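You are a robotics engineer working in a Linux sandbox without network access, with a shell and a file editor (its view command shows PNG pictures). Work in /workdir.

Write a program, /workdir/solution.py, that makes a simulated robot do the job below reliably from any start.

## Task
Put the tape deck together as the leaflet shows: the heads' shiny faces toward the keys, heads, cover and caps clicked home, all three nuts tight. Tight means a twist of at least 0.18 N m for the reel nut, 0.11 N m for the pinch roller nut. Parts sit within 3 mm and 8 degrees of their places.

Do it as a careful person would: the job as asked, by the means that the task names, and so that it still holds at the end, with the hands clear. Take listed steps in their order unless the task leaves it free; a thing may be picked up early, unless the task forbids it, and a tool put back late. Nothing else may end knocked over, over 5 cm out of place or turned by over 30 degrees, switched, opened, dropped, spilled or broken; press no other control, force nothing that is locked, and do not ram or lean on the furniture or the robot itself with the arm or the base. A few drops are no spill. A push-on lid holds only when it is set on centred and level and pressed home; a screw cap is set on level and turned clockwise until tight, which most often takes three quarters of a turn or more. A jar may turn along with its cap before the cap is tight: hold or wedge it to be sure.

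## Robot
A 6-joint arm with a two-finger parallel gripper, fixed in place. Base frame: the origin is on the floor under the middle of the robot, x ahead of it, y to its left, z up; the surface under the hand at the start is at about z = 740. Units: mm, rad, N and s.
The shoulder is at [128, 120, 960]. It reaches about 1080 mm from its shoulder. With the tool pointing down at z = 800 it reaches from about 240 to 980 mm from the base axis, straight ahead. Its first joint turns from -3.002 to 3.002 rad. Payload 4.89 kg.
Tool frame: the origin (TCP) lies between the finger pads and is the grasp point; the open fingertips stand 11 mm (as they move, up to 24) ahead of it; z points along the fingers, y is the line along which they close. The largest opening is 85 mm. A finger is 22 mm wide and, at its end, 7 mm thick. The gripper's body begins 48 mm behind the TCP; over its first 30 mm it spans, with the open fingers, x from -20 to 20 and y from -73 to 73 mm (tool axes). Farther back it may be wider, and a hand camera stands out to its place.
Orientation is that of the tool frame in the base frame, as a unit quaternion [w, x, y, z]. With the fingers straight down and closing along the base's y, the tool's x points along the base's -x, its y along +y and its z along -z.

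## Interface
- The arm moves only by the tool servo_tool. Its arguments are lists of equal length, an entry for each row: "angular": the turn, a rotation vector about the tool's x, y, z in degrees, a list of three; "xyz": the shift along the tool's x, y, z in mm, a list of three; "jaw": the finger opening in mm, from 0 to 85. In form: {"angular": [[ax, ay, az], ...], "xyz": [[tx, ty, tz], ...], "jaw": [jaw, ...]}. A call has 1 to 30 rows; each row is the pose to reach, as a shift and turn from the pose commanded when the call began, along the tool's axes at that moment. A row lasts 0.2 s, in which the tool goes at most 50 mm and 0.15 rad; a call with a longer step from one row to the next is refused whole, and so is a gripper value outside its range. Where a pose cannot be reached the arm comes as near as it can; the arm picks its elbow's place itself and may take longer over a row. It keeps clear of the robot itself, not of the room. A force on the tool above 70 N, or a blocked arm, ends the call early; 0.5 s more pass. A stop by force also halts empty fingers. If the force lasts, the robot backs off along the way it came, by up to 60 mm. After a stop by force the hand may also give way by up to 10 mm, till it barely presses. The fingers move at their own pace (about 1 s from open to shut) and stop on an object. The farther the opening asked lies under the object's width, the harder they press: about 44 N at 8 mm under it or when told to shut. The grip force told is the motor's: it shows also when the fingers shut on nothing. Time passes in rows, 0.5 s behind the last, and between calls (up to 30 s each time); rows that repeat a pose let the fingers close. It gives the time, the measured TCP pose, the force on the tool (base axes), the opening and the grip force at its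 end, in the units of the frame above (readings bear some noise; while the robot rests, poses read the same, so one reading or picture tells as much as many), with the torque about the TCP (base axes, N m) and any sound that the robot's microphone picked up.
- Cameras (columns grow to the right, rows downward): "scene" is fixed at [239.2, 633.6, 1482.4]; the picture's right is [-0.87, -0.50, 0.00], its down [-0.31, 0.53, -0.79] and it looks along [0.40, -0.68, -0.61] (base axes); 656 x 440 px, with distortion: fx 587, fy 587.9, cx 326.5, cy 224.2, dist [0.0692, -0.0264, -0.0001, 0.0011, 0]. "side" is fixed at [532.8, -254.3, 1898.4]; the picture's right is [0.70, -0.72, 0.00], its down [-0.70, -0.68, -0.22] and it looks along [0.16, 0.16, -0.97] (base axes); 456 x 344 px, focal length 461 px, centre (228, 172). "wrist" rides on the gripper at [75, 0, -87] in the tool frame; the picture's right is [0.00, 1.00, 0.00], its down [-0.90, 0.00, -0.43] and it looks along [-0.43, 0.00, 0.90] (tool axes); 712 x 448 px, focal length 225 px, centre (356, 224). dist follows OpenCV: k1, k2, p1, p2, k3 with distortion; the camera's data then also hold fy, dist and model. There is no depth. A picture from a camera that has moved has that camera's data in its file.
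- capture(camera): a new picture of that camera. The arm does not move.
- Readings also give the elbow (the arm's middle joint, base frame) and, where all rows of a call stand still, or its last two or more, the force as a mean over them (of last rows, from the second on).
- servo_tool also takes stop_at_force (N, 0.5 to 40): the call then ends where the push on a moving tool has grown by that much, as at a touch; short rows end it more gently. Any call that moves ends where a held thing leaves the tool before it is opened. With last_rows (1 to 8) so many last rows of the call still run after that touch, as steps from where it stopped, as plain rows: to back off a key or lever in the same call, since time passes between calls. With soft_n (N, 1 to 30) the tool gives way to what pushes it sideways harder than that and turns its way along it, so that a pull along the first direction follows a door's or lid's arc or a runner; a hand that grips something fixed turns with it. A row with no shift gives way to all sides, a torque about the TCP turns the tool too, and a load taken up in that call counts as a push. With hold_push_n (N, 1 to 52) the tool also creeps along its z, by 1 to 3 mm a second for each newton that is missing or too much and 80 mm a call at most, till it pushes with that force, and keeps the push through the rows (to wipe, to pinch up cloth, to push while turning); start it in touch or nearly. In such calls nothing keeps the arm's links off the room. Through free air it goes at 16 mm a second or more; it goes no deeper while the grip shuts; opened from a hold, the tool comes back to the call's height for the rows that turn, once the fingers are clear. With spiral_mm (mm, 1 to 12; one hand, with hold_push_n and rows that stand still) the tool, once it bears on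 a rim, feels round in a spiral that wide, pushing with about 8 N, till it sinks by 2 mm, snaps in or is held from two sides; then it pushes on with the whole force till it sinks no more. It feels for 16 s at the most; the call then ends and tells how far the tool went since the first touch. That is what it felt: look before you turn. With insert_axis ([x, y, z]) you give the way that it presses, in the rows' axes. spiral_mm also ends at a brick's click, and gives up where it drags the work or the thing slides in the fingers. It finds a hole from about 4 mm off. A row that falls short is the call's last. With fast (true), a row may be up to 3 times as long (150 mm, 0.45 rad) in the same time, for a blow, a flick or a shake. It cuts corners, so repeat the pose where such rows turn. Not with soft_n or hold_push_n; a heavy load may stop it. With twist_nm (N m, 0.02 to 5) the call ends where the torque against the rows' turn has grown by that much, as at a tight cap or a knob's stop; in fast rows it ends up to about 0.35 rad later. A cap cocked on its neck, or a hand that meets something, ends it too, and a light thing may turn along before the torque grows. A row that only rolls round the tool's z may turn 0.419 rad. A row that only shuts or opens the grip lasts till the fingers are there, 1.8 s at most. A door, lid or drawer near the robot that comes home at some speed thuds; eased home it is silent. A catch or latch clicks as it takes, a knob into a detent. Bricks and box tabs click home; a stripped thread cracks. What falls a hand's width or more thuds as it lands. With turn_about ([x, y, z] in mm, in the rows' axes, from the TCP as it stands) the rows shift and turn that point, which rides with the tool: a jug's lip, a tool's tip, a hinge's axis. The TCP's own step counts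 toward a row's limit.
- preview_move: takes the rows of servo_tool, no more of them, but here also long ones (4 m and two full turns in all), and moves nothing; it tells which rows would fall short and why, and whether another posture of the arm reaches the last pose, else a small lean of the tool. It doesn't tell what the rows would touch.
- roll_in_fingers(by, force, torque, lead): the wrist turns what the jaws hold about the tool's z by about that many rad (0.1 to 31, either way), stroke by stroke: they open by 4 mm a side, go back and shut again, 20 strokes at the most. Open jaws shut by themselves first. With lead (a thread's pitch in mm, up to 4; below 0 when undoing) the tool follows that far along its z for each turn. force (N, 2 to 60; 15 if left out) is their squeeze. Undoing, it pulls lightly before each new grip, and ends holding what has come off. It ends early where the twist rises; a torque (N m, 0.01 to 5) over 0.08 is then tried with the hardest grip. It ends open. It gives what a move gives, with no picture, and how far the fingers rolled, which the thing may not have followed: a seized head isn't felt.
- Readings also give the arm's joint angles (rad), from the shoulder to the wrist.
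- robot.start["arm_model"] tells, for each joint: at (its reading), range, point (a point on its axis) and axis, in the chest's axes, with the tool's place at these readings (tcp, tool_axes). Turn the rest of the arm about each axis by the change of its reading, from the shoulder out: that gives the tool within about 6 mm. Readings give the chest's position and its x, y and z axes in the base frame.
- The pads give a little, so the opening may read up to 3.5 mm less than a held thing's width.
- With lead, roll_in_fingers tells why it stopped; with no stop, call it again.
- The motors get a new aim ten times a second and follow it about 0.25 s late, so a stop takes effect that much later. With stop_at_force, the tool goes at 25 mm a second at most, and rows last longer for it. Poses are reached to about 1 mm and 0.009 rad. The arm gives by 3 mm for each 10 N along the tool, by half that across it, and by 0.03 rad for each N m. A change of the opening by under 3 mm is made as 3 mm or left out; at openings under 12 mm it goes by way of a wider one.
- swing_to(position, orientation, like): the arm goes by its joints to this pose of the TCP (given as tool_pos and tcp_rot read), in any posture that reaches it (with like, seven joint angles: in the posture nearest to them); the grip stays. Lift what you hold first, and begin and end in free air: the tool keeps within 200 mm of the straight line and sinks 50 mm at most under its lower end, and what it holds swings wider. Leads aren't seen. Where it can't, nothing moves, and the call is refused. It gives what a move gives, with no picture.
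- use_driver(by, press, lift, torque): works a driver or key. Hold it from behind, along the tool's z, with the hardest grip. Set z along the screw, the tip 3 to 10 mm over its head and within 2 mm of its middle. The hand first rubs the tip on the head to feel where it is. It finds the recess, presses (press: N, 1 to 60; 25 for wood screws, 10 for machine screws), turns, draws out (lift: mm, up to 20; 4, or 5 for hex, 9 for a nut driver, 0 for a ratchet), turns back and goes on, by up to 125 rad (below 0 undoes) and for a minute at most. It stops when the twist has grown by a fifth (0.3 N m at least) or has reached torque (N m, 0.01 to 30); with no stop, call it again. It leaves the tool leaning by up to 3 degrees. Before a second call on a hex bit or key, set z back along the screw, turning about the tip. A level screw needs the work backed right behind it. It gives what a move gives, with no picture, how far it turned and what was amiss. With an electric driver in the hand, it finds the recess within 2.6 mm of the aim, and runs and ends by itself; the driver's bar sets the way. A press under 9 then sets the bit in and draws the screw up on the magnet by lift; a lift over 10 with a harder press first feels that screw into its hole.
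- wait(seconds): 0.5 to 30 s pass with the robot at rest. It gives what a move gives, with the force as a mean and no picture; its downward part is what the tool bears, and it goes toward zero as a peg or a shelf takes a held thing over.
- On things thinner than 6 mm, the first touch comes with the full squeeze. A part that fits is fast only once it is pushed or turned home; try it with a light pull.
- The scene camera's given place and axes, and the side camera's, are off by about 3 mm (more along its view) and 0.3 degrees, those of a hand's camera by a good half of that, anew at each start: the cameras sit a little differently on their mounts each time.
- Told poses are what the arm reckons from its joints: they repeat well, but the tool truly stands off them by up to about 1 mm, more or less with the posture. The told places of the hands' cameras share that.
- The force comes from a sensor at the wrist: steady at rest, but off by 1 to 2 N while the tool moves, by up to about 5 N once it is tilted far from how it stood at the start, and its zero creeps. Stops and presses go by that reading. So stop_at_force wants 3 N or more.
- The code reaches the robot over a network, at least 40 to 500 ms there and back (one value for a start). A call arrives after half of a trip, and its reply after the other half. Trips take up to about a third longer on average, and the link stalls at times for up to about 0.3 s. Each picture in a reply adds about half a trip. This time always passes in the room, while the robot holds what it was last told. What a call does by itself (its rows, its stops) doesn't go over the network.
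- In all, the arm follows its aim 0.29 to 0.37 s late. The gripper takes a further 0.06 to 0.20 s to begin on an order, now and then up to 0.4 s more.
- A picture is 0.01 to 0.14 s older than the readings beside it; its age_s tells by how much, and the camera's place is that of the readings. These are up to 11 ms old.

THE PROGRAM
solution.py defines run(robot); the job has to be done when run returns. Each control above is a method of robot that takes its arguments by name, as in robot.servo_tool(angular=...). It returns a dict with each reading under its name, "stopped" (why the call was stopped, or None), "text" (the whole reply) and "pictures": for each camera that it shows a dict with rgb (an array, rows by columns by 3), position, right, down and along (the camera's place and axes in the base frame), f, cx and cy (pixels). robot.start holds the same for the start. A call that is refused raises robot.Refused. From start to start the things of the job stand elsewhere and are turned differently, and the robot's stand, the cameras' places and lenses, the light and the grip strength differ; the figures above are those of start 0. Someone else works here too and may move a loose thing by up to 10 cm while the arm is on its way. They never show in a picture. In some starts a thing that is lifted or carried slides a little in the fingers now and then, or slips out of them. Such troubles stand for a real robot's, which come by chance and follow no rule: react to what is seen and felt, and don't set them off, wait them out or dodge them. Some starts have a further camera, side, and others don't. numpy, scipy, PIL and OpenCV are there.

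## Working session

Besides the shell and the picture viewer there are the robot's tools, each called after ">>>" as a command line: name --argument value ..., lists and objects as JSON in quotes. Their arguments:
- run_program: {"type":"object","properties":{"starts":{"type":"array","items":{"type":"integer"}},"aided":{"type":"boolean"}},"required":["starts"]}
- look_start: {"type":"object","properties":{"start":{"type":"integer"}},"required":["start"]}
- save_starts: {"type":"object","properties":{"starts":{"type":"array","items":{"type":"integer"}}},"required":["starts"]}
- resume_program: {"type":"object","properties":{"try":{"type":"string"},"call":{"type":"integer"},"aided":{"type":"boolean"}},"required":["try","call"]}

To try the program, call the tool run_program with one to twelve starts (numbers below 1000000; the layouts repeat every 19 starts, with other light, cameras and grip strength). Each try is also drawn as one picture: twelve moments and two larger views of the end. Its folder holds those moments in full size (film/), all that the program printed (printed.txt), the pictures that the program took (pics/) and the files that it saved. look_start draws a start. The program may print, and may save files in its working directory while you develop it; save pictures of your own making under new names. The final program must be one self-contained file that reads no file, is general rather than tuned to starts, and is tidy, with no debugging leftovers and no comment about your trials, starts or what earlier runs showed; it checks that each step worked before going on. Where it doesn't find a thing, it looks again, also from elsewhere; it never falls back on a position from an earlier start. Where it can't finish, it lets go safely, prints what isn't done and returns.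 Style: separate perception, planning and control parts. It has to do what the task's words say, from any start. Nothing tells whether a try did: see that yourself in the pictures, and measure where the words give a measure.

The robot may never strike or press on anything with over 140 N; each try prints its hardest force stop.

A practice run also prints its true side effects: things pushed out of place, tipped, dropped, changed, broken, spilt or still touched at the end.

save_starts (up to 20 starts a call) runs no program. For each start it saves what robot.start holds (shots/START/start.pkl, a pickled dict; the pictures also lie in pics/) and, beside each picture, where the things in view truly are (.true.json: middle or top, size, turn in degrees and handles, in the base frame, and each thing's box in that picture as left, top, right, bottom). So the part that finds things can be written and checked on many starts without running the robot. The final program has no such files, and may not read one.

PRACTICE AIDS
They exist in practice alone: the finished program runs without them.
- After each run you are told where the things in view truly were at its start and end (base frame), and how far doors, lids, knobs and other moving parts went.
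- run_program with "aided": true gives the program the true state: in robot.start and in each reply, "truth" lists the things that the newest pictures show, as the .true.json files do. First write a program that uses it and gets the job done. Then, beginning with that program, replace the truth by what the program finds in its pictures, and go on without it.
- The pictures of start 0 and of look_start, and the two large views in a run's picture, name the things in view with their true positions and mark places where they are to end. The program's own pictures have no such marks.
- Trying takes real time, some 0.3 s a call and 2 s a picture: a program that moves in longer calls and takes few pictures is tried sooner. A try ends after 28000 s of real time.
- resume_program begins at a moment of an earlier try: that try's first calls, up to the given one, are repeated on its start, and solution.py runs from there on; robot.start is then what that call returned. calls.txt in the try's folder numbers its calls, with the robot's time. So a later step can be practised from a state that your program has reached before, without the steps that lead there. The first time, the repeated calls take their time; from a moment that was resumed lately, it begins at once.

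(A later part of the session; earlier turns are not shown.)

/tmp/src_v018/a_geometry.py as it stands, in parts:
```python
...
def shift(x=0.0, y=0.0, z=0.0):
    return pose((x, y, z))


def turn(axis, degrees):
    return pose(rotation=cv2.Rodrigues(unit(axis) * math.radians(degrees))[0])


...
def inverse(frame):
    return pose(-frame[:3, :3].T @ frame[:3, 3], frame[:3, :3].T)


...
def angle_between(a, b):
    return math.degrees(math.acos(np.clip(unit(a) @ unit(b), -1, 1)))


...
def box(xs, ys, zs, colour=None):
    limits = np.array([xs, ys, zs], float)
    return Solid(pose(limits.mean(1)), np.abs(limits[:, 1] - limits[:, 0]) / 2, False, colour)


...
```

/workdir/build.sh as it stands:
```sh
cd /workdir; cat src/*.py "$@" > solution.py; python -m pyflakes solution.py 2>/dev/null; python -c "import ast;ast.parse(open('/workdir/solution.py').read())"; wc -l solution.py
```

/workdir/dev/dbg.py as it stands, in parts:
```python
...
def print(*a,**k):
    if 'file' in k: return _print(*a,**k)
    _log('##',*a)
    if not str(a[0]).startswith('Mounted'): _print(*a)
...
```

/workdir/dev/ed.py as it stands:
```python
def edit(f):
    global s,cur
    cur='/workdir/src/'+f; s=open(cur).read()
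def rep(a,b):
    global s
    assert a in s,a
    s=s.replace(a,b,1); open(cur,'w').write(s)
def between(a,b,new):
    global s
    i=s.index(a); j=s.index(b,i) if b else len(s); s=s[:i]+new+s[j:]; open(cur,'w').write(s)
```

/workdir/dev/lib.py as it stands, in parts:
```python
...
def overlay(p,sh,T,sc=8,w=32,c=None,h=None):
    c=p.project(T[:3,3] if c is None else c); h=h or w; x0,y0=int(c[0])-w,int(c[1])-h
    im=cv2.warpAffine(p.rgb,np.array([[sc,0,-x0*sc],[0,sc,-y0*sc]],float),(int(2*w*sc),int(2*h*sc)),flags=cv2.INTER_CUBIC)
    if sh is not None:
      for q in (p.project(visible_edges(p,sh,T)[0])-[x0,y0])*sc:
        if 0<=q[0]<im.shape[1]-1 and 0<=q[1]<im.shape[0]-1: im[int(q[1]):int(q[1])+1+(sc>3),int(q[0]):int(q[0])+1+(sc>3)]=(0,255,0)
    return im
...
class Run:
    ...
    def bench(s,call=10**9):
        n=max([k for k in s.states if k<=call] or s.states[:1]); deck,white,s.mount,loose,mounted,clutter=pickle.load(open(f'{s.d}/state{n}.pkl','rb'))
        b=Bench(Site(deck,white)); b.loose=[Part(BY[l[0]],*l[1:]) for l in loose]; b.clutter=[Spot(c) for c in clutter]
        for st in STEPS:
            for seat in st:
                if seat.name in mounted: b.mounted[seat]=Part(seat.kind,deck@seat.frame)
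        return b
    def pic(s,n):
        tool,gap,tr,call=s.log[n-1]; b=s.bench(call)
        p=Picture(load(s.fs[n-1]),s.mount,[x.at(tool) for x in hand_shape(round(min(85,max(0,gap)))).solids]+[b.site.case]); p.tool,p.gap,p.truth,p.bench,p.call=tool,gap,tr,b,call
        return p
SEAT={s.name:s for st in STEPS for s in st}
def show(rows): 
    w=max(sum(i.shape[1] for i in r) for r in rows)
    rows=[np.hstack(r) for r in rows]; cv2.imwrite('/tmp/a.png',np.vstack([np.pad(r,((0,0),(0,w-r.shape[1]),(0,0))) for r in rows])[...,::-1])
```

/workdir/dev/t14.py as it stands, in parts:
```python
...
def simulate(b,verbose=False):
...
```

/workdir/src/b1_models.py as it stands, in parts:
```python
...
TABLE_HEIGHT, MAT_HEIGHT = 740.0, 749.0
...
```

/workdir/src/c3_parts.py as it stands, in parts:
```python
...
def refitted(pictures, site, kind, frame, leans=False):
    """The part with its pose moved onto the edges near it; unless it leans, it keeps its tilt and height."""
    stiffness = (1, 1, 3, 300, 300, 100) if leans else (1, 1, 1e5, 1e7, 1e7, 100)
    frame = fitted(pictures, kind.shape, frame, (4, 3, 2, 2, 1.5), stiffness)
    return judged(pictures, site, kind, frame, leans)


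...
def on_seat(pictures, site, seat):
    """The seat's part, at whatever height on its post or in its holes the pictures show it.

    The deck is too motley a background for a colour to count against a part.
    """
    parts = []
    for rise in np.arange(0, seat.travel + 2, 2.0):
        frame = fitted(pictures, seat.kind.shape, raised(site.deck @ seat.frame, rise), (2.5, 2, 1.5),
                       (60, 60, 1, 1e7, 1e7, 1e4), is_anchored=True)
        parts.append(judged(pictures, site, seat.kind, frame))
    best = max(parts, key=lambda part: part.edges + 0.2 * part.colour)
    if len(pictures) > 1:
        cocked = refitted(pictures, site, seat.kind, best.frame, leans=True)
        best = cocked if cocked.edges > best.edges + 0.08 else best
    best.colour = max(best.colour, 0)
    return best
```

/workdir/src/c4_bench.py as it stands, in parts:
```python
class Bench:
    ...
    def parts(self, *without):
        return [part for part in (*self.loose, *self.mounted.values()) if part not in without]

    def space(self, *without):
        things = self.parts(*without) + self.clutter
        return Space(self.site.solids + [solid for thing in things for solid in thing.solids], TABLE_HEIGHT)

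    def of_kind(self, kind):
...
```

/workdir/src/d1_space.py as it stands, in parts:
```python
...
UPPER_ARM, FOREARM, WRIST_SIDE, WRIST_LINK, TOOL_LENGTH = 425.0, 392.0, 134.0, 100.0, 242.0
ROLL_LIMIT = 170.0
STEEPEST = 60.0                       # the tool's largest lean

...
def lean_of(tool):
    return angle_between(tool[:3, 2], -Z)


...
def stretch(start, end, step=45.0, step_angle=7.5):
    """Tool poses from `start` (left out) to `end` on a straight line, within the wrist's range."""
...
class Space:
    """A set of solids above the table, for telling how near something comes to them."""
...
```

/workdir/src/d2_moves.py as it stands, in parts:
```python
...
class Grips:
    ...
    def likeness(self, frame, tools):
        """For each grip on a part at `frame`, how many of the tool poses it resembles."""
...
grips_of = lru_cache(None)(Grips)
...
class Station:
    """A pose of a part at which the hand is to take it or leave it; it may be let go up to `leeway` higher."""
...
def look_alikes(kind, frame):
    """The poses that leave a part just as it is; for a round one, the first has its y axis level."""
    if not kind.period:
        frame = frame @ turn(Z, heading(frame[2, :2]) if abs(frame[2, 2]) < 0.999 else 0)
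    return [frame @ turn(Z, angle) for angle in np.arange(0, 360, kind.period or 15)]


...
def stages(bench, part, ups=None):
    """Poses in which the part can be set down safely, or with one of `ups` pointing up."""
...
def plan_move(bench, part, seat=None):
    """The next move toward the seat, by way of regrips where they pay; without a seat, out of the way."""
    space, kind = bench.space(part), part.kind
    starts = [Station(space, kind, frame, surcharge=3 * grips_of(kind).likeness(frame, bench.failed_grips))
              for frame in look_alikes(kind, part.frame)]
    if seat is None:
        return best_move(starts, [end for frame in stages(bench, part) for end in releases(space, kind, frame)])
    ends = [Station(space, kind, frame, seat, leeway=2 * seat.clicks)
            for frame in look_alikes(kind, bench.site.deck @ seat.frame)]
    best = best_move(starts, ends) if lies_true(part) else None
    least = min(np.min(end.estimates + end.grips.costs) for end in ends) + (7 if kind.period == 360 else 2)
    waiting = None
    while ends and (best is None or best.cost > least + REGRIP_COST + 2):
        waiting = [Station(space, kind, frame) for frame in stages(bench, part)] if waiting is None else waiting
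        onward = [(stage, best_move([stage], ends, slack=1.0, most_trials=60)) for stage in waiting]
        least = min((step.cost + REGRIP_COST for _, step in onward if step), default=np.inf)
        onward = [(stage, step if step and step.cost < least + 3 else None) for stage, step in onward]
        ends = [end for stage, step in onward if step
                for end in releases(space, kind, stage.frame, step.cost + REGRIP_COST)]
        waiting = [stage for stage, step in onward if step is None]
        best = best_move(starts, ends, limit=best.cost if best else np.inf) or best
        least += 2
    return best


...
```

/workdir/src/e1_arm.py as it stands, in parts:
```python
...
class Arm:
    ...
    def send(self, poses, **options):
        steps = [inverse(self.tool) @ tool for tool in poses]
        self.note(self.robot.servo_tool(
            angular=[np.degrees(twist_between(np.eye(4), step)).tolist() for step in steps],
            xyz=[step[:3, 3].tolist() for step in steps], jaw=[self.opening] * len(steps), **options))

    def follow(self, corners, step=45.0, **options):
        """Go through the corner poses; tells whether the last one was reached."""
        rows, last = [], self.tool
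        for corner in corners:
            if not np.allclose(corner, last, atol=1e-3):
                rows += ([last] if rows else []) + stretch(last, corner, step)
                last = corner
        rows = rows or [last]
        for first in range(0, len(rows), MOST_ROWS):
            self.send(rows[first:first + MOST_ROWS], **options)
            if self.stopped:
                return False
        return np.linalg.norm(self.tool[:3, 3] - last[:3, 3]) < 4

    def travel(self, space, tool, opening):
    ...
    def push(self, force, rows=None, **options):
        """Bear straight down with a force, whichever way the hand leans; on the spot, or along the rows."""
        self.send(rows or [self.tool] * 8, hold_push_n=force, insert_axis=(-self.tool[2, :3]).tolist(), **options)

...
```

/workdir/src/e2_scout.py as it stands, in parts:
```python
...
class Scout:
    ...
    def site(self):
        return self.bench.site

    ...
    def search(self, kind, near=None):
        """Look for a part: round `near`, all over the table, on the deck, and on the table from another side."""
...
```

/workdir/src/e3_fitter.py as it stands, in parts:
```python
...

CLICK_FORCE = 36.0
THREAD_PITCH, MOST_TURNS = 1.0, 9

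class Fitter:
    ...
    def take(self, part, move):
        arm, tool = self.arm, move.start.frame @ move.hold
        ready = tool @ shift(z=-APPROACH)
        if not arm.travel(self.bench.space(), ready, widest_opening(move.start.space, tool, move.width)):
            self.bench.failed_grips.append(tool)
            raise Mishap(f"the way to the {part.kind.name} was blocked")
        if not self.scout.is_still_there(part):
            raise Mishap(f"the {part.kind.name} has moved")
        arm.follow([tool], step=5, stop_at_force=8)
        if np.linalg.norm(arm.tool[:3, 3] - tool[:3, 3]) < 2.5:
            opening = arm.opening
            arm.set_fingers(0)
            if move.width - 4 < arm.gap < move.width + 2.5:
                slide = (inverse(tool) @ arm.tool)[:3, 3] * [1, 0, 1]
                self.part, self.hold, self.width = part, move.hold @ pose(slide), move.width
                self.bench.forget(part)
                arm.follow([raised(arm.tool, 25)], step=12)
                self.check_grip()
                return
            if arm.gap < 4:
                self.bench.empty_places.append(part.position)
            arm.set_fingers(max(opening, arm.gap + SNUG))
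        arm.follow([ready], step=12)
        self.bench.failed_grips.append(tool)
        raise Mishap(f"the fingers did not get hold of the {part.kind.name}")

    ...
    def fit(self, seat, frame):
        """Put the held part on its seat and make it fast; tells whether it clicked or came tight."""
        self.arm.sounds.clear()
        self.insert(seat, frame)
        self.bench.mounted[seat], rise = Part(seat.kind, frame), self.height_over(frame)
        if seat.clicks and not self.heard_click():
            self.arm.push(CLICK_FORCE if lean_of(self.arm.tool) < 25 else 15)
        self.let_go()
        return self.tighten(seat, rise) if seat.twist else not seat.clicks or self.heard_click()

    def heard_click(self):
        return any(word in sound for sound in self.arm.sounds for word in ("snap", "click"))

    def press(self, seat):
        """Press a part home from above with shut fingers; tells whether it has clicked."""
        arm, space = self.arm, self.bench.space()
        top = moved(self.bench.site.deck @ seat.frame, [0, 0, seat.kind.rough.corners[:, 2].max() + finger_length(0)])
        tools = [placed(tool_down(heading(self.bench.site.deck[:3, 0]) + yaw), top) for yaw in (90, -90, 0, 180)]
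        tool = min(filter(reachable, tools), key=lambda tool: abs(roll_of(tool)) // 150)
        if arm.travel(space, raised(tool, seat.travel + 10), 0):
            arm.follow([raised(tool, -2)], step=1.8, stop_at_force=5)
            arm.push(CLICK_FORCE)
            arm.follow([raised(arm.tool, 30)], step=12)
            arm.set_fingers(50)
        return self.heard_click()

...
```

```bash
cd /workdir; cat > /tmp/e.py <<'EOF'
exec(open('/workdir/dev/ed.py').read())
edit('d1_space.py')
rep('''ROLL_LIMIT = 170.0
''','''ROBOT_BODY = box((-200, 180), (-200, 200), (0, 800))
ROLL_LIMIT = 170.0
''')
edit('c4_bench.py')
rep('''        things = self.parts(*without) + self.clutter
        return Space(self.site.solids + [solid for thing in things for solid in thing.solids], TABLE_HEIGHT)
''','''        solids = [solid for thing in self.parts(*without) + self.clutter for solid in thing.solids]
        return Space([ROBOT_BODY, *self.site.solids, *solids], TABLE_HEIGHT)
''')
edit('d2_moves.py')
rep('''    starts = [Station(space, kind, frame, surcharge=3 * grips_of(kind).likeness(frame, bench.failed_grips))
              for frame in look_alikes(kind, part.frame)]
    if seat is None:
''','''
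    def takings(frames):
        return [Station(space, kind, frame, surcharge=3 * grips_of(kind).likeness(frame, bench.failed_grips))
                for frame in frames]

    starts = takings(look_alikes(kind, part.frame))
    if seat is None:
''')
rep('''waiting = [Station(space, kind, frame) for frame in stages(bench, part)] if waiting is None else waiting''','''waiting = takings(stages(bench, part)) if waiting is None else waiting''')
edit('e1_arm.py')
rep('''        return np.linalg.norm(self.tool[:3, 3] - last[:3, 3]) < 4
''','''        if not options and 2.5 < self.distance_to(last) < 10:
            self.send(stretch(self.tool, last))
        return self.distance_to(last) < 4

    def distance_to(self, tool):
        return np.linalg.norm(self.tool[:3, 3] - tool[:3, 3])
''')
edit('e3_fitter.py')
rep('''np.linalg.norm(arm.tool[:3, 3] - tool[:3, 3]) < 2.5''','''arm.distance_to(tool) < 2.5''')
rep('''CLICK_FORCE = 36.0
''','''CLICK_FORCES = (15.0, 26.0, 36.0)   # by steps, so that the push does not overshoot
''')
rep('''        if seat.clicks and not self.heard_click():
            self.arm.push(CLICK_FORCE if lean_of(self.arm.tool) < 25 else 15)
''','''        for force in CLICK_FORCES if lean_of(self.arm.tool) < 25 else CLICK_FORCES[:1]:
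            if seat.clicks and not self.heard_click():
                self.arm.push(force)
''')
rep('''            arm.push(CLICK_FORCE)
''','''            for force in CLICK_FORCES:
                arm.push(force)
''')
EOF
python /tmp/e.py; cat > /tmp/t.py <<'EOF'
exec(open('/workdir/dev/lib.py').read())
r=Run('021_start138'); ps=[r.pic(n) for n in (82,83,84)]; site=ps[0].bench.site; seat=SEAT['erase head']
b=on_seat(ps,site,seat); F=site.deck@seat.frame
def rel(p): 
    T=inverse(F)@p.frame; return T[:3,3],np.degrees(cv2.Rodrigues(T[:3,:3])[0].ravel()).round(),round(p.edges,2),round(p.colour,2)
print(rel(b))
for ax in (X,Y):
  for a in (-9,9):
    f=b.frame@shift(z=-9)@turn(ax,a)@shift(z=9); c=refitted(ps,site,seat.kind,f,leans=True); print(ax,a,rel(c))
show([[overlay(p,None,b.frame,6,28) for p in ps],[overlay(p,seat.kind.shape,b.frame,6,28) for p in ps]])
EOF
python /tmp/t.py; sed -n '/^334 PLAN/,/Mounted: erase/p' runs/021_start138/log.txt | sed 's/  */ /g' | cut -c1-170
```

```text
(array([0.5 , 0.65, 3.27]), array([-2., -4., -0.]), np.float64(0.32), 0)
[1. 0. 0.] -9 (array([0.48, 1.22, 3.06]), array([-7., -4.,  0.]), np.float64(0.24), np.float64(-0.22))
[1. 0. 0.] 9 (array([ 0.58, -0.06,  2.29]), array([13., -4., -0.]), np.float64(0.2), np.float64(-0.21))
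[0. 1. 0.] -9 (array([-0.01,  0.78,  3.27]), array([ -1., -10.,   0.]), np.float64(0.23), np.float64(-0.24))
[0. 1. 0.] 9 (array([2.2 , 0.77, 3.17]), array([-3.,  9., -1.]), np.float64(0.59), np.float64(-0.17))
334 PLAN erase head [682.4 24.2 830. ] up[-1. -1. 10.] s84 e0.58 c-0.46 leans -> [484.6 58.9 748. ] up[-1. 0. 0.] lean 33>50 tip[-2.9 0. -1.2] cost 22.1 cpu 250
337 there True erase head [682.1 23.9 830. ] up[-1. -1. 10.] s136 e0.58 c0.10 pic 155 err[-0.9 -1.3 1. ] tilt9
340 took gap 18.0
342 inhand [-0.1 -0.9 2.4] 0 e0.54 c0.08 pic 156 err[ 0.1 -1.2 0.7] tilt91
342 deck [-0. 0.]
344 t 686.6 [493.6 75.1 766.2] F [ 0.4 -0.8 0. ] gap 18.0 r 14: the force on the tool changed by as much as was asked 
344 lower [0.4 0.2 1.4]
353 add erase head [484. 58.7 748. ] up[-10. 0. -0.] s158 e0.48 c0.31 True
353 PLAN record head [654. 167.8 757. ] up[10. 0. 0.] s140 e0.43 c0.64 -> [464.9 278.9 748. ] up[1. 0. 0.] lean 0>0 tip[-4. 0. -0.] cost 15.6 cpu 254
356 there True record head [654.1 168.6 757. ] up[10. 0. 0.] s156 e0.57 c0.84 pic 160 err[-0.1 -1.3 0. ] tilt90
359 took gap 18.0
361 inhand [ 0.3 -0.6 1.4] 1 e0.41 c0.57 pic 161 err[-0.8 -0.1 1.1] tilt90
361 deck [0. 0.]
363 t 724.1 [463.8 279.6 768. ] F [-0.3 -0.1 0.3] gap 18.0 r 13: the force on the tool changed by as much as was asked 
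363 lower [-0.4 -0. 1.7]
372 add record head [464.8 278. 748. ] up[10. 0. 0.] s203 e0.52 c0.54 True
372 PLAN record head [464.8 278. 748. ] up[10. 0. 0.] s203 e0.52 c0.54 -> record head up[ 0. -0. 1.] lean 50>40 tip[ 2.9 0. -1.2] cost 10.3 cpu 258
375 there True record head [464.6 278.4 748. ] up[10. 0. 0.] s182 e0.58 c0.83 pic 165 err[-0.2 -1.1 0. ] tilt90
378 took gap 18.0
380 inhand [-0.6 0. -0.5] 0 e0.56 c0.23 pic 166 err[-0.9 -0.5 0.6] tilt1
380 deck [ 0.2 -0.3]
382 t 759.8 [682.2 -20. 852.6] F [-1.9 1.1 2.6] gap 18.0 r 8: the force on the tool changed by as much as was asked 
382 lower [0. 0.4 7.5]
383 push 9 {'spiral_mm': 2.5} at [-0.6 0.1 2.3]
384 push 15 {} at [-0.7 0.2 1.6]
387 on_seat 1 [0. 0.1 3.4] e0.62 c0.74 pic 167 err[-0.4 -0.4 0.4] tilt5
394 on_seat 3 [ 1.1 -0.4 4.2] e0.58 c0.33 pic 170 err[-0.8 -1.1 1.2] tilt5
397 t 800.6 [681.9 -2. 863.7] F [-0.7 0.3 1.3] gap 0.0 r 12: the force on the tool changed by as much as was asked 
398 t 803.0 [682.6 -0.3 859.3] F [-5.2 2.8 26.7] gap 0.0 snap 
398 push 36.0 {} at [682.6 -0.3 859.3]
400 pressed ['snap']
401 on_seat 1 [0.1 0. 0. ] e0.46 c0.49 pic 171 err[-0.5 -1.5 1. ] tilt0
401 ## Mounted: record head
401 PLAN erase head [484. 58.7 748. ] up[-10. 0. -0.] s158 e0.48 c0.31 -> erase head up[ 0. -0. 1.] lean 50>40 tip[-2.9 0. -1.2] cost 10.3 cpu 260
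404 there True erase head [484.1 59.1 748. ] up[-10. 0. -0.] s141 e0.59 c0.21 pic 172 err[-0. -1.8 0. ] tilt90
407 took gap 18.0
409 inhand [-0.3 -0. 2.4] -1 e0.42 c-0.10 pic 173 err[ 0.4 -0.6 1.1] tilt0
409 deck [0.2 0.5]
411 t 828.8 [682.6 45.8 849.9] F [ 0.5 -0.1 -1.7] gap 18.0 r 8: the force on the tool changed by as much as was asked 
411 lower [0.7 0.2 7.6]
412 t 838.6 [684.2 46.1 845.9] F [-0.2 0.2 5.4] gap 18.0 r 8: it sank and bears again, or is held from two sides [1.7, 0.6, -3.6] 
412 push 9 {'spiral_mm': 2.5} at [1.5 0.3 3.9]
413 t 841.1 [683.9 46.6 842.7] F [-6.1 -0.4 12.3] gap 18.0 snap 
413 push 15 {} at [1.2 0.7 0.9]
416 on_seat 1 [0. 0.3 0.8] e0.52 c0.09 pic 174 err[-0.1 -1.4 0.8] tilt2
416 ## Mounted: erase head
```

View /tmp/a.png

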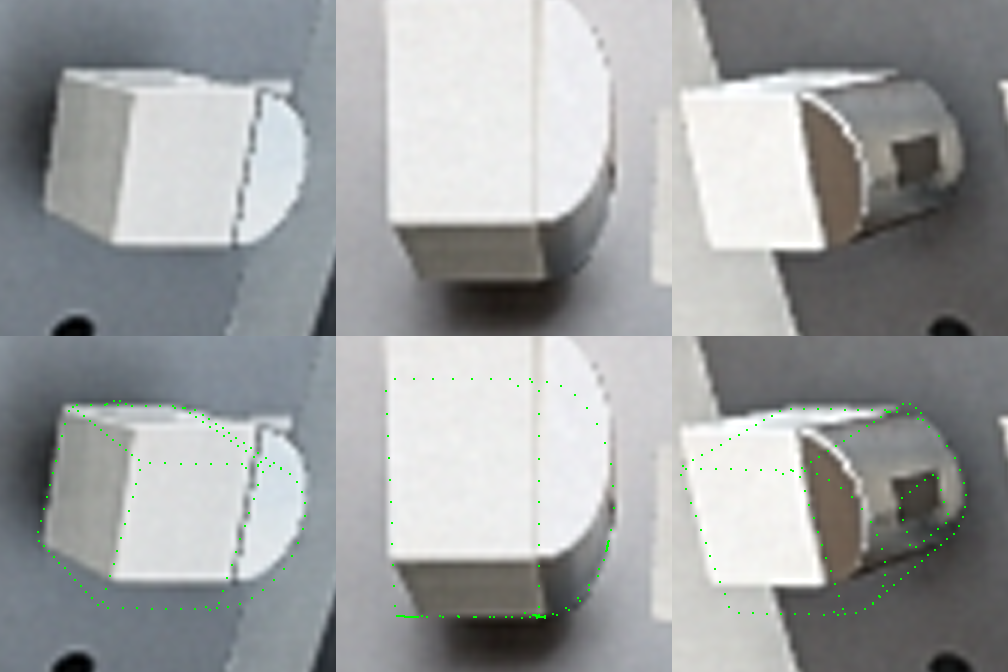

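```bash
cd /workdir; cat > /tmp/e.py <<'EOF'
exec(open('/workdir/dev/ed.py').read())
edit('c3_parts.py')
rep('''        cocked = refitted(pictures, site, seat.kind, best.frame, leans=True)
        best = cocked if cocked.edges > best.edges + 0.08 else best
''','''        foot = shift(z=-min(9, seat.kind.radius))
        cocked = max((refitted(pictures, site, seat.kind, best.frame @ foot @ turn(axis, tilt) @ inverse(foot), True)
                      for axis, tilt in ((X, 0), (X, -9), (X, 9), (Y, -9), (Y, 9))), key=lambda part: part.edges)
        best = cocked if cocked.edges > max(best.edges + 0.08, 0.4) else best
''')
rep('''        foot = shift(z=-min(9, seat.kind.radius))
''','''        foot = shift(z=-9)
''')
EOF
python /tmp/e.py; cat dev/t28.py; cat > /tmp/t.py <<'EOF'
exec(open('/workdir/dev/lib.py').read())
import re
for d in sorted(glob.glob('/workdir/runs/0[12][01789]_*')):
    if not os.path.exists(d+'/pics.pkl'): continue
    r=Run(os.path.basename(d)); last=None
    for l in open(d+'/log.txt'):
        m=re.search(r'PLAN .* -> (.*?) up\[',l)
        if m: last=m.group(1)
        m=re.search(r'on_seat 3 .* e([\d.]+) .*pic (\d+)(.*)',l)
        if m and last in SEAT:
            n=int(m.group(2)); ps=[r.pic(k) for k in (n-2,n-1,n)]; site=ps[0].bench.site; seat=SEAT[last]
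            p=on_seat(ps,site,seat); T=inverse(site.deck@seat.frame)@p.frame
            print(os.path.basename(d),last,m.group(1),'->',round(p.edges,2),T[:3,3].round(1),round(angle_between(T[:3,2],Z)),m.group(3).strip(),flush=True)
EOF
python /tmp/t.py
```

```text
exec(open('/workdir/dev/lib.py').read())
r=Run('015_start21'); b=r.bench(315)
for n in ('pinch roller nut','left reel nut'):
    if 'reel' in n: b=r.bench(505)
    t,sp=plan_strokes(b.space(),SEAT[n].kind,b.site.deck@SEAT[n].frame); print(n,sp,roll_of(t),heading((inverse(b.site.deck)@t)[:3,1]))
# false positives on empty seats
worst={}
for d in ('015_start21','015_start46'):
    r=Run(d); done={}
    for l in open(r.d+'/log.txt'):
        if 'Mounted:' in l: done[l.split('Mounted: ')[1].strip()]=int(l.split()[0])
    for l in open(r.d+'/log.txt'):
        if 'on_seat' in l:
            n=int(l.split(' pic ')[1].split()[0]); p=r.pic(n)
            for name,c in done.items():
                seat=SEAT[name]; F=p.bench.site.deck@seat.frame
                if c>p.call+20 and np.linalg.norm(p.eye-F[:3,3])<190 and p.sees(F[None,:3,3]).all():
                    q=on_seat([p],p.bench.site,seat); worst.setdefault(seat.kind.name,[]).append(round(q.edges+.4*q.colour,2) if q.edges>.28 else round(q.edges,2))
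for k,v in worst.items(): print(k,len(v),sorted(v)[-4:])
017_start20 erase head 0.62 -> 0.62 [0.  0.4 3.9] 0 err[0.3 0.6 0.9] tilt1
017_start20 record head 0.59 -> 0.59 [0.1 0.2 3.9] 0 err[0.1 0.5 0.9] tilt1
017_start20 playback head 0.55 -> 0.55 [-0.4  0.2  4.2] 0 err[0.1 1.  1.2] tilt2
017_start22 pinch roller 0.64 -> 0.64 [-0.2  0.6 -0.5] 0 err[0.9 0.2 1.1] tilt0
017_start22 left roller cap 0.60 -> 0.6 [0.1 0.6 0.4] 0 err[ 1.3 -0.   1.4] tilt0
017_start23 head cover 0.63 -> 0.63 [-0.3  0.   1.3] 0 err[-1.7  0.9  0.8] tilt0
017_start24 playback head 0.23 -> 0.5 [3.  0.5 4.7] 11 err[0.4 1.9 1.4] tilt13
017_start24 right guide roller 0.56 -> 0.56 [ 0.3  0.5 -0.1] 3 err[ 1.7 -0.1  1. ] tilt0
017_start28 erase head 0.64 -> 0.64 [ 0.1 -0.1  3.8] 0 err[-0.1 -1.8  0.8] tilt1
017_start28 playback head 0.53 -> 0.53 [-0.7  0.5  3.8] 0 err[ 0.5 -1.   0.8] tilt1
018_start32 erase head 0.61 -> 0.61 [1.4 0.2 1.4] 6 err[-0.5 -1.2  1.4] tilt6
018_start32 erase head 0.52 -> 0.52 [ 0.5  0.  -0.1] 0 err[-0.6 -0.7  0.9] tilt0
018_start32 left reel platter 0.66 -> 0.66 [ 0.7  0.4 -0.6] 2 err[-0.2 -1.   0.5] tilt0
018_start32 right reel platter 0.66 -> 0.66 [ 0.5  0.3 -0.4] 0 err[-0.4 -0.8  0.7] tilt0
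018_start35 erase head 0.48 -> 0.48 [-0.3  0.3  0.6] 0 err[0.5 0.3 0.6] tilt2
019_start29 record head 0.57 -> 0.59 [1.5 0.5 2.4] 8 err[-0.6 -1.3  1.5] tilt7
019_start31 right guide roller 0.55 -> 0.56 [ 0.5  0.8 -0.2] 1 err[1.3 0.4 0.8] tilt0
019_start31 left roller cap 0.62 -> 0.62 [0.1 0.4 1.1] 0 err[ 0.5 -0.2  1.1] tilt0
019_start35 erase head 0.52 -> 0.52 [-0.4  0.3  3.8] 0 err[0.7 0.5 0.8] tilt2
019_start35 record head 0.51 -> 0.51 [ 0.4  0.1 -0.2] 0 err[0.5 0.7 0.8] tilt2
020_start121 erase head 0.48 -> 0.48 [ 0.3 -0.1  3.6] 0 err[-1.  -1.9  0.6] tilt1
020_start121 record head 0.62 -> 0.62 [ 0.3 -0.2  3.8] 3 err[-0.5 -1.5  0.8] tilt2
020_start121 playback head 0.60 -> 0.6 [-0.3  0.1  3.8] 0 err[-0.7 -1.9  0.8] tilt1
020_start127 erase head 0.60 -> 0.6 [0.6 0.1 0.4] 0 err[-0.5 -0.7  1.4] tilt2
020_start127 record head 0.64 -> 0.64 [ 0.1 -0.4  1.6] 0 err[-1.  -1.3  1.6] tilt1
020_start29 playback head 0.06 -> 0.06 [ 0.  -0.   8.6] 0 err[-43.    9.7  16.6] tilt90
021_start116 playback head 0.23 -> 0.23 [-0.4 -0.2  6.2] 0 err[-1.8 -5.3  1.2] tilt19
021_start122 erase head 0.57 -> 0.57 [0.5 0.1 4.4] 0 err[ 1.5 -0.8  1.4] tilt1
021_start131 playback head 0.55 -> 0.55 [0.  0.1 3.7] 0 err[-0.8  0.4  0.6] tilt0
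021_start138 erase head 0.32 -> 0.59 [2.2 0.8 3.2] 10 err[-0.9 -0.1  1.3] tilt9
021_start138 record head 0.58 -> 0.59 [ 1.2 -0.3  4.2] 6 err[-0.8 -1.1  1.2] tilt5
```

```bash
cd /workdir; nproc; cat > dev/t40.py <<'EOF'
exec(open('/workdir/dev/t14.py').read().split("if __name__")[0])
for d in sys.argv[1:]:
    r=Run(d); b=r.bench(r.states[0]); print('run',d,flush=True); simulate(b)
EOF
(for d in 020_start114 017_start20 021_start116 017_start22 017_start23 021_start138 017_start25 020_start121 021_start122 017_start28 021_start105 021_start125 019_start31 020_start127 019_start33 018_start34 019_start35 021_start131 018_start37; do echo $d; done) | OMP_NUM_THREADS=1 xargs -P 4 -I{} sh -c 'python dev/t40.py {} > /tmp/sim_{}.txt 2>&1'; grep -l "NONE\|Error" /tmp/sim_0*.txt; cat /tmp/sim_021_start122.txt; grep -h "NONE" /tmp/sim_0*.txt; wc -l /tmp/sim_0*.txt | tr '\n' ' '; grep -h "c[3-9][0-9]\." /tmp/sim_0*.txt
```

```text
2
/tmp/sim_021_start105.txt
run 021_start122
   erase head 15>10 w26 g1.0,4.5 d0.0 c22.1 [ 0. -1.  0.] 11s
   erase head 50>40 w16 g0.6,2.9 d0.0 c12.1 SEAT 0s
   playback head 50>40 w18 g1.2,2.2 d0.0 c11.6 SEAT 1s
   record head 5>5 w18 g3.3,3.5 d0.0 c20.8 [1. 0. 0.] 7s
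   record head 55>35 w18 g0.1,0.5 d0.0 c15.6 SEAT 7s
   pinch roller 2>0 w28 g3.3,3.0 d0.0 c7.9 [0. 0. 1.] 4s
   pinch roller nut 35>30 w21 g1.8,2.7 d0.0 c14.9 [0.4 0.  0.9] 10s
   left guide roller 0>0 w24 g4.3,3.5 d0.0 c8.1 [0. 0. 1.] 3s
   head cover NONE
  10 /tmp/sim_017_start20.txt    7 /tmp/sim_017_start22.txt   10 /tmp/sim_017_start23.txt   11 /tmp/sim_017_start25.txt   11 /tmp/sim_017_start28.txt    8 /tmp/sim_018_start34.txt    7 /tmp/sim_018_start37.txt   10 /tmp/sim_019_start31.txt   10 /tmp/sim_019_start33.txt    8 /tmp/sim_019_start35.txt    8 /tmp/sim_020_start114.txt    8 /tmp/sim_020_start121.txt   10 /tmp/sim_020_start127.txt    9 /tmp/sim_021_start105.txt   12 /tmp/sim_021_start116.txt    9 /tmp/sim_021_start122.txt    9 /tmp/sim_021_start125.txt    8 /tmp/sim_021_start131.txt    9 /tmp/sim_021_start138.txt  174 total    right roller cap 20>60 w18 g1.6,2.0 d0.0 c34.5 [ 1.   0.  -0.2] 10s
   left roller cap 20>60 w18 g1.6,2.0 d0.0 c34.5 [ 1.   0.  -0.2] 7s
```

```bash
cd /workdir; sh build.sh dev/dbg.py; cp -r src /tmp/src_v024
```

```text
2466 solution.py
```

>>> run_program --starts '[122,153,155,156,158,161]' --aided true

```text
start 122: the program ran to its end; ended at 1734 s after 653 calls; force stops 0; side effects: none; picture: runs/024_start122/film.png
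truly, at the start (base frame, mm): reel platter middle [717.0, 252.0, 754.0], turned -90.0 degrees; supply reel middle [813.0, 352.0, 755.0], turned -90.0 degrees; guide roller middle [550.0, 452.0, 747.0], turned 118.0 degrees; reel platter middle [717.0, -192.0, 754.0], turned -90.0 degrees; take-up reel middle [813.0, -292.0, 755.0], turned -90.0 degrees; guide roller middle [548.0, -222.0, 756.0], turned 126.0 degrees; capstan sleeve middle [507.0, 232.0, 750.0], turned -158.0 degrees; pinch roller middle [551.0, -314.0, 755.0], turned -64.0 degrees; reel nut middle [703.0, 375.0, 757.0], turned -90.0 degrees; roller cap middle [572.0, 223.0, 755.0], turned 23.0 degrees; reel nut middle [612.0, -395.0, 748.0], turned 10.0 degrees; roller cap middle [612.0, -340.0, 755.0], turned 75.0 degrees; erase head middle [531.0, 288.0, 749.0], turned 158.0 degrees; record head middle [491.0, 167.0, 748.0], turned 45.0 degrees; playback head middle [516.0, 383.0, 748.0], turned 104.0 degrees; head cover middle [487.0, -26.0, 755.0], turned 38.0 degrees
truly, at the end (base frame, mm): reel platter middle [737.0, 102.0, 815.0], turned 78.0 degrees; supply reel middle [738.0, 102.0, 826.0], turned -90.0 degrees; guide roller middle [635.0, 156.0, 817.0], turned -50.0 degrees; reel platter middle [737.0, -42.0, 815.0], turned 98.0 degrees; take-up reel middle [738.0, -42.0, 826.0], turned -90.0 degrees; guide roller middle [635.0, -96.0, 817.0], turned 2.0 degrees; capstan sleeve middle [640.0, -36.0, 820.0], turned -100.0 degrees; pinch roller middle [614.0, -44.0, 816.0], turned -42.0 degrees; reel nut middle [738.0, 102.0, 840.0], turned 164.0 degrees; roller cap middle [636.0, 156.0, 831.0], turned -158.0 degrees; reel nut middle [738.0, -42.0, 840.0], turned 159.0 degrees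; roller cap middle [635.0, -96.0, 831.0], turned 15.0 degrees; erase head middle [633.0, 78.0, 822.0], turned -90.0 degrees; record head middle [633.0, 50.0, 822.0], turned -90.0 degrees; playback head middle [633.0, 22.0, 822.0], turned -90.0 degrees; head cover middle [633.0, 50.0, 826.0], turned -90.0 degrees
The tape deck is together.

start 153: the program ran to its end; ended at 1763 s after 646 calls; force stops 0; side effects: none; picture: runs/024_start153/film.png
truly, at the start (base frame, mm): reel platter middle [817.0, 202.0, 754.0], turned -90.0 degrees; supply reel middle [913.0, 302.0, 755.0], turned -90.0 degrees; guide roller middle [638.0, 417.0, 747.0], turned -21.0 degrees; reel platter middle [817.0, -242.0, 754.0], turned -90.0 degrees; take-up reel middle [913.0, -342.0, 755.0], turned -90.0 degrees; guide roller middle [601.0, -249.0, 747.0], turned 52.0 degrees; capstan sleeve middle [604.0, 292.0, 750.0], turned -11.0 degrees; pinch roller middle [528.0, -209.0, 746.0], turned 158.0 degrees; reel nut middle [950.0, 203.0, 757.0], turned -11.0 degrees; roller cap middle [573.0, 119.0, 746.0], turned 108.0 degrees; reel nut middle [633.0, -331.0, 752.0], turned 91.0 degrees; roller cap middle [625.0, -159.0, 746.0], turned 114.0 degrees; erase head middle [654.0, 304.0, 757.0], turned 62.0 degrees; record head middle [649.0, 160.0, 757.0], turned 82.0 degrees; playback head middle [599.0, 159.0, 748.0], turned -160.0 degrees; head cover middle [644.0, -421.0, 757.0], turned 161.0 degrees
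truly, at the end (base frame, mm): reel platter middle [837.0, 52.0, 815.0], turned 118.0 degrees; supply reel middle [837.0, 53.0, 826.0], turned -90.0 degrees; guide roller middle [735.0, 107.0, 817.0], turned -128.0 degrees; reel platter middle [837.0, -91.0, 815.0], turned 77.0 degrees; take-up reel middle [837.0, -92.0, 826.0], turned -89.0 degrees; guide roller middle [735.0, -146.0, 817.0], turned -157.0 degrees; capstan sleeve middle [739.0, -85.0, 820.0], turned 46.0 degrees; pinch roller middle [713.0, -93.0, 816.0], turned 19.0 degrees; reel nut middle [837.0, 52.0, 840.0], turned 95.0 degrees; roller cap middle [735.0, 107.0, 831.0], turned -26.0 degrees; reel nut middle [837.0, -92.0, 840.0], turned 173.0 degrees; roller cap middle [735.0, -145.0, 831.0], turned 27.0 degrees; erase head middle [732.0, 28.0, 822.0], turned -90.0 degrees; record head middle [732.0, 0.0, 822.0], turned -90.0 degrees; playback head middle [732.0, -27.0, 822.0], turned -90.0 degrees; head cover middle [732.0, 1.0, 826.0], turned 90.0 degrees
The tape deck is together.

start 155: the program ran to its end; ended at 1788 s after 646 calls; force stops 0; side effects: none; picture: runs/024_start155/film.png
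truly, at the start (base frame, mm): reel platter middle [435.0, 650.0, 754.0], turned -45.0 degrees; supply reel middle [432.0, 789.0, 755.0], turned -45.0 degrees; guide roller middle [176.0, 714.0, 747.0], turned -126.0 degrees; reel platter middle [749.0, 336.0, 754.0], turned -45.0 degrees; take-up reel middle [887.0, 333.0, 755.0], turned -45.0 degrees; guide roller middle [813.0, 110.0, 747.0], turned -170.0 degrees; capstan sleeve middle [362.0, 532.0, 759.0], turned -72.0 degrees; pinch roller middle [504.0, 106.0, 746.0], turned -168.0 degrees; reel nut middle [338.0, 727.0, 757.0], turned -45.0 degrees; roller cap middle [308.0, 627.0, 755.0], turned 48.0 degrees; reel nut middle [826.0, 239.0, 757.0], turned -45.0 degrees; roller cap middle [543.0, 244.0, 746.0], turned -147.0 degrees; erase head middle [267.0, 553.0, 750.0], turned -143.0 degrees; record head middle [219.0, 593.0, 748.0], turned 119.0 degrees; playback head middle [344.0, 443.0, 748.0], turned 64.0 degrees; head cover middle [703.0, 195.0, 767.0], turned -45.0 degrees
truly, at the end (base frame, mm): reel platter middle [556.0, 558.0, 815.0], turned 178.0 degrees; supply reel middle [555.0, 558.0, 826.0], turned 135.0 degrees; guide roller middle [445.0, 525.0, 817.0], turned -167.0 degrees; reel platter middle [657.0, 457.0, 815.0], turned 163.0 degrees; take-up reel middle [657.0, 457.0, 826.0], turned -45.0 degrees; guide roller middle [623.0, 346.0, 817.0], turned 161.0 degrees; capstan sleeve middle [583.0, 392.0, 820.0], turned -103.0 degrees; pinch roller middle [571.0, 368.0, 816.0], turned -108.0 degrees; reel nut middle [555.0, 558.0, 840.0], turned -108.0 degrees; roller cap middle [445.0, 524.0, 831.0], turned -152.0 degrees; reel nut middle [657.0, 456.0, 840.0], turned -141.0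 degrees; roller cap middle [623.0, 346.0, 831.0], turned 109.0 degrees; erase head middle [498.0, 467.0, 822.0], turned -45.0 degrees; record head middle [518.0, 447.0, 823.0], turned -45.0 degrees; head cover middle [518.0, 447.0, 826.0], turned -45.0 degrees; pinch roller nut middle [571.0, 367.0, 830.0], turned 72.0 degrees
Again: the fingers did not get hold of the record head
Again: the guide roller has moved
The tape deck is together.

start 156: the program ran to its end; ended at 1841 s after 687 calls; force stops 0; side effects: none; picture: runs/024_start156/film.png
truly, at the start (base frame, mm): reel platter middle [817.0, 202.0, 754.0], turned -90.0 degrees; supply reel middle [913.0, 302.0, 755.0], turned -90.0 degrees; guide roller middle [654.0, 387.0, 752.0], turned 171.0 degrees; reel platter middle [594.0, -131.0, 745.0], turned -28.0 degrees; take-up reel middle [913.0, -342.0, 755.0], turned -90.0 degrees; guide roller middle [677.0, -446.0, 747.0], turned -109.0 degrees; capstan sleeve middle [636.0, 139.0, 750.0], turned -117.0 degrees; pinch roller middle [745.0, -275.0, 755.0], turned -90.0 degrees; reel nut middle [803.0, 325.0, 757.0], turned -90.0 degrees; roller cap middle [543.0, 210.0, 746.0], turned 90.0 degrees; reel nut middle [707.0, -400.0, 757.0], turned 87.0 degrees; roller cap middle [784.0, -206.0, 755.0], turned 87.0 degrees; erase head middle [598.0, 190.0, 748.0], turned -40.0 degrees; record head middle [597.0, 123.0, 748.0], turned 49.0 degrees; playback head middle [674.0, 160.0, 757.0], turned 151.0 degrees; head cover middle [655.0, -328.0, 761.0], turned -25.0 degrees
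truly, at the end (base frame, mm): reel platter middle [838.0, 52.0, 815.0], turned 136.0 degrees; supply reel middle [837.0, 52.0, 826.0], turned 91.0 degrees; guide roller middle [735.0, 106.0, 817.0], turned -151.0 degrees; reel platter middle [838.0, -93.0, 815.0], turned -167.0 degrees; take-up reel middle [838.0, -92.0, 826.0], turned 90.0 degrees; guide roller middle [735.0, -146.0, 817.0], turned 59.0 degrees; capstan sleeve middle [740.0, -87.0, 820.0], turned -32.0 degrees; pinch roller middle [714.0, -94.0, 816.0], turned -77.0 degrees; reel nut middle [837.0, 51.0, 840.0], turned 124.0 degrees; roller cap middle [735.0, 106.0, 831.0], turned -63.0 degrees; reel nut middle [837.0, -93.0, 840.0], turned 156.0 degrees; roller cap middle [735.0, -146.0, 831.0], turned -91.0 degrees; erase head middle [732.0, 27.0, 823.0], turned -90.0 degrees; record head middle [732.0, -1.0, 822.0], turned -90.0 degrees; playback head middle [732.0, -28.0, 822.0], turned -90.0 degrees; head cover middle [732.0, 0.0, 826.0], turned 90.0 degrees
Again: the guide roller left the fingers
The tape deck is together.

start 158: the program ran to its end; ended at 1940 s after 774 calls; force stops 0; side effects: none; picture: runs/024_start158/film.png
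truly, at the start (base frame, mm): reel platter middle [817.0, 252.0, 754.0], turned -90.0 degrees; supply reel middle [913.0, 352.0, 755.0], turned -90.0 degrees; guide roller middle [648.0, 403.0, 756.0], turned 8.0 degrees; reel platter middle [817.0, -192.0, 754.0], turned -90.0 degrees; take-up reel middle [913.0, -292.0, 755.0], turned -90.0 degrees; guide roller middle [633.0, -216.0, 751.0], turned 82.0 degrees; capstan sleeve middle [654.0, 229.0, 759.0], turned -151.0 degrees; pinch roller middle [745.0, -225.0, 755.0], turned -90.0 degrees; reel nut middle [803.0, 375.0, 757.0], turned -90.0 degrees; roller cap middle [530.0, 270.0, 746.0], turned 74.0 degrees; reel nut middle [756.0, -159.0, 757.0], turned 90.0 degrees; roller cap middle [655.0, -378.0, 750.0], turned -150.0 degrees; erase head middle [706.0, 290.0, 757.0], turned 20.0 degrees; record head middle [599.0, 250.0, 748.0], turned -180.0 degrees; playback head middle [712.0, 351.0, 757.0], turned -20.0 degrees; head cover middle [589.0, -56.0, 757.0], turned 76.0 degrees
truly, at the end (base frame, mm): reel platter middle [837.0, 102.0, 815.0], turned 79.0 degrees; supply reel middle [838.0, 102.0, 826.0], turned -90.0 degrees; guide roller middle [735.0, 156.0, 817.0], turned 179.0 degrees; reel platter middle [837.0, -42.0, 815.0], turned 58.0 degrees; take-up reel middle [838.0, -42.0, 826.0], turned -90.0 degrees; guide roller middle [735.0, -95.0, 817.0], turned 51.0 degrees; capstan sleeve middle [739.0, -35.0, 820.0], turned 27.0 degrees; pinch roller middle [714.0, -44.0, 816.0], turned 163.0 degrees; reel nut middle [837.0, -42.0, 840.0], turned 162.0 degrees; roller cap middle [735.0, 156.0, 831.0], turned -146.0 degrees; reel nut middle [837.0, 102.0, 840.0], turned -107.0 degrees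; roller cap middle [735.0, -96.0, 831.0], turned 168.0 degrees; erase head middle [732.0, 78.0, 823.0], turned -90.0 degrees; record head middle [732.0, 50.0, 822.0], turned -90.0 degrees; playback head middle [732.0, 22.0, 822.0], turned -90.0 degrees; head cover middle [732.0, 50.0, 826.0], turned -90.0 degrees
Again: the guide roller left the fingers
Again: the roller cap has moved
Again: the roller cap left the fingers
Again: the reel platter left the fingers
The tape deck is together.

start 161: the program ran to its end; ended at 1902 s after 653 calls; force stops 0; side effects: none; picture: runs/024_start161/film.png
truly, at the start (base frame, mm): reel platter middle [717.0, 252.0, 754.0], turned -90.0 degrees; supply reel middle [813.0, 352.0, 755.0], turned -90.0 degrees; guide roller middle [429.0, 386.0, 747.0], turned 106.0 degrees; reel platter middle [717.0, -192.0, 754.0], turned -90.0 degrees; take-up reel middle [813.0, -292.0, 755.0], turned -90.0 degrees; guide roller middle [419.0, -194.0, 747.0], turned -162.0 degrees; capstan sleeve middle [477.0, 183.0, 750.0], turned 158.0 degrees; pinch roller middle [466.0, -79.0, 746.0], turned -6.0 degrees; reel nut middle [703.0, 375.0, 757.0], turned -90.0 degrees; roller cap middle [613.0, 264.0, 755.0], turned 155.0 degrees; reel nut middle [559.0, -379.0, 753.0], turned -152.0 degrees; roller cap middle [537.0, -270.0, 750.0], turned -114.0 degrees; erase head middle [520.0, 239.0, 748.0], turned 102.0 degrees; record head middle [508.0, 304.0, 748.0], turned 44.0 degrees; playback head middle [612.0, 217.0, 757.0], turned -100.0 degrees; head cover middle [481.0, -145.0, 756.0], turned -153.0 degrees
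truly, at the end (base frame, mm): reel platter middle [737.0, 101.0, 815.0], turned 105.0 degrees; supply reel middle [738.0, 102.0, 826.0], turned -91.0 degrees; guide roller middle [636.0, 156.0, 817.0], turned -137.0 degrees; reel platter middle [737.0, -42.0, 815.0], turned 120.0 degrees; take-up reel middle [738.0, -42.0, 826.0], turned -91.0 degrees; guide roller middle [635.0, -97.0, 817.0], turned 77.0 degrees; capstan sleeve middle [640.0, -37.0, 820.0], turned -144.0 degrees; pinch roller middle [613.0, -45.0, 816.0], turned -67.0 degrees; reel nut middle [737.0, 102.0, 840.0], turned 165.0 degrees; roller cap middle [635.0, 156.0, 831.0], turned 66.0 degrees; reel nut middle [737.0, -42.0, 840.0], turned -46.0 degrees; roller cap middle [636.0, -96.0, 831.0], turned 149.0 degrees; erase head middle [632.0, 78.0, 822.0], turned -90.0 degrees; record head middle [632.0, 49.0, 822.0], turned -90.0 degrees; playback head middle [632.0, 22.0, 822.0], turned -90.0 degrees; head cover middle [632.0, 50.0, 826.0], turned 90.0 degrees
The tape deck is together.
```

```bash
cd /workdir; diff -rq src /tmp/src_v024; for d in runs/024_*; do echo "$d: rolls tight $(grep -c 'roll True' $d/log.txt) other $(grep -c 'roll False' $d/log.txt) snaps $(grep -c 'snap' $d/log.txt) failed $(grep -c 'failed' $d/log.txt) $(tail -1 $d/log.txt)"; done; grep -B7 -A12 "did not get hold" runs/024_start155/log.txt | sed 's/  */ /g' | cut -c1-190
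```

```text
runs/024_start122: rolls tight 3 other 0 snaps 8 failed 0 653 cpu 164.967216753 MB 553 sim 1734.0
runs/024_start153: rolls tight 3 other 0 snaps 8 failed 0 646 cpu 137.974195272 MB 540 sim 1763.2
runs/024_start155: rolls tight 3 other 0 snaps 6 failed 0 646 cpu 158.595848867 MB 502 sim 1787.7
runs/024_start156: rolls tight 3 other 0 snaps 7 failed 1 687 cpu 175.105531823 MB 525 sim 1840.7
runs/024_start158: rolls tight 3 other 0 snaps 6 failed 2 774 cpu 203.224562562 MB 527 sim 1939.6
runs/024_start161: rolls tight 3 other 0 snaps 6 failed 0 653 cpu 145.146754473 MB 532 sim 1902.0
173 lower [-0.5 0.1 8.4]
174 t 339.6 [510.3 453.8 842.9] F [2.4 0.5 7.8] gap 18.1 snap r 8: it sank and bears again, or is held from two sides [-0.5, -0.5, -7.3] 
174 push 9 {'spiral_mm': 2.5} at [-1. -0.4 0.4]
177 on_seat 1 [-0. 0.1 0.5] e0.54 c0.00 pic 78 err[0.8 0.4 1.5] tilt1
177 ## Mounted: erase head
177 PLAN record head [224.4 594.8 748. ] up[10. -0. -0.] s139 e0.40 c0.71 -> [181.3 563. 748. ] up[1. 0. 0.] lean 5>5 tip[-2.7 0. -3.3] cost 17.7 cpu 99
180 there True record head [223.5 594.6 748. ] up[10. -0. -0.] s148 e0.56 c0.74 pic 79 err[1.7 0.4 0. ] tilt90
183 ## Again: the fingers did not get hold of the record head
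190 add record head [224.3 594.8 748.7] up[10. -0. 0.] s202 e0.56 c0.76 leans True
190 PLAN record head [224.3 594.8 748.7] up[10. -0. 0.] s202 e0.56 c0.76 leans -> [181.3 563. 748. ] up[1. 0. 0.] lean 1>0 tip[-4. 0. -3.] cost 17.7 cpu 105
193 there True record head [224.4 595.1 748.7] up[10. -0. 0.] s226 e0.59 c0.80 pic 83 err[1.5 0.4 0.6] tilt90
196 took gap 18.1
198 inhand [ 0.1 0.5 -1.6] 1 e0.53 c0.50 pic 84 err[-0.7 0.6 -1.2] tilt90
198 deck [0. 0.]
200 lower [ 0.5 -0.2 -0.8]
209 add record head [183.8 562.6 748. ] up[10. 0. 0.] s176 e0.43 c0.80 True
209 PLAN record head [183.8 562.6 748. ] up[10. 0. 0.] s176 e0.43 c0.80 -> record head up[ 0. -0. 1.] lean 50>40 tip[ 2.9 0. -1.2] cost 10.3 cpu 108
212 there True record head [183.8 562.5 748. ] up[10. 0. 0.] s179 e0.63 c0.59 pic 88 err[1.8 0.6 0. ] tilt90
215 took gap 18.1
217 inhand [0.2 0.2 2.1] -1 e0.52 c-0.20 pic 89 err[-0.2 0.4 1. ] tilt1
```

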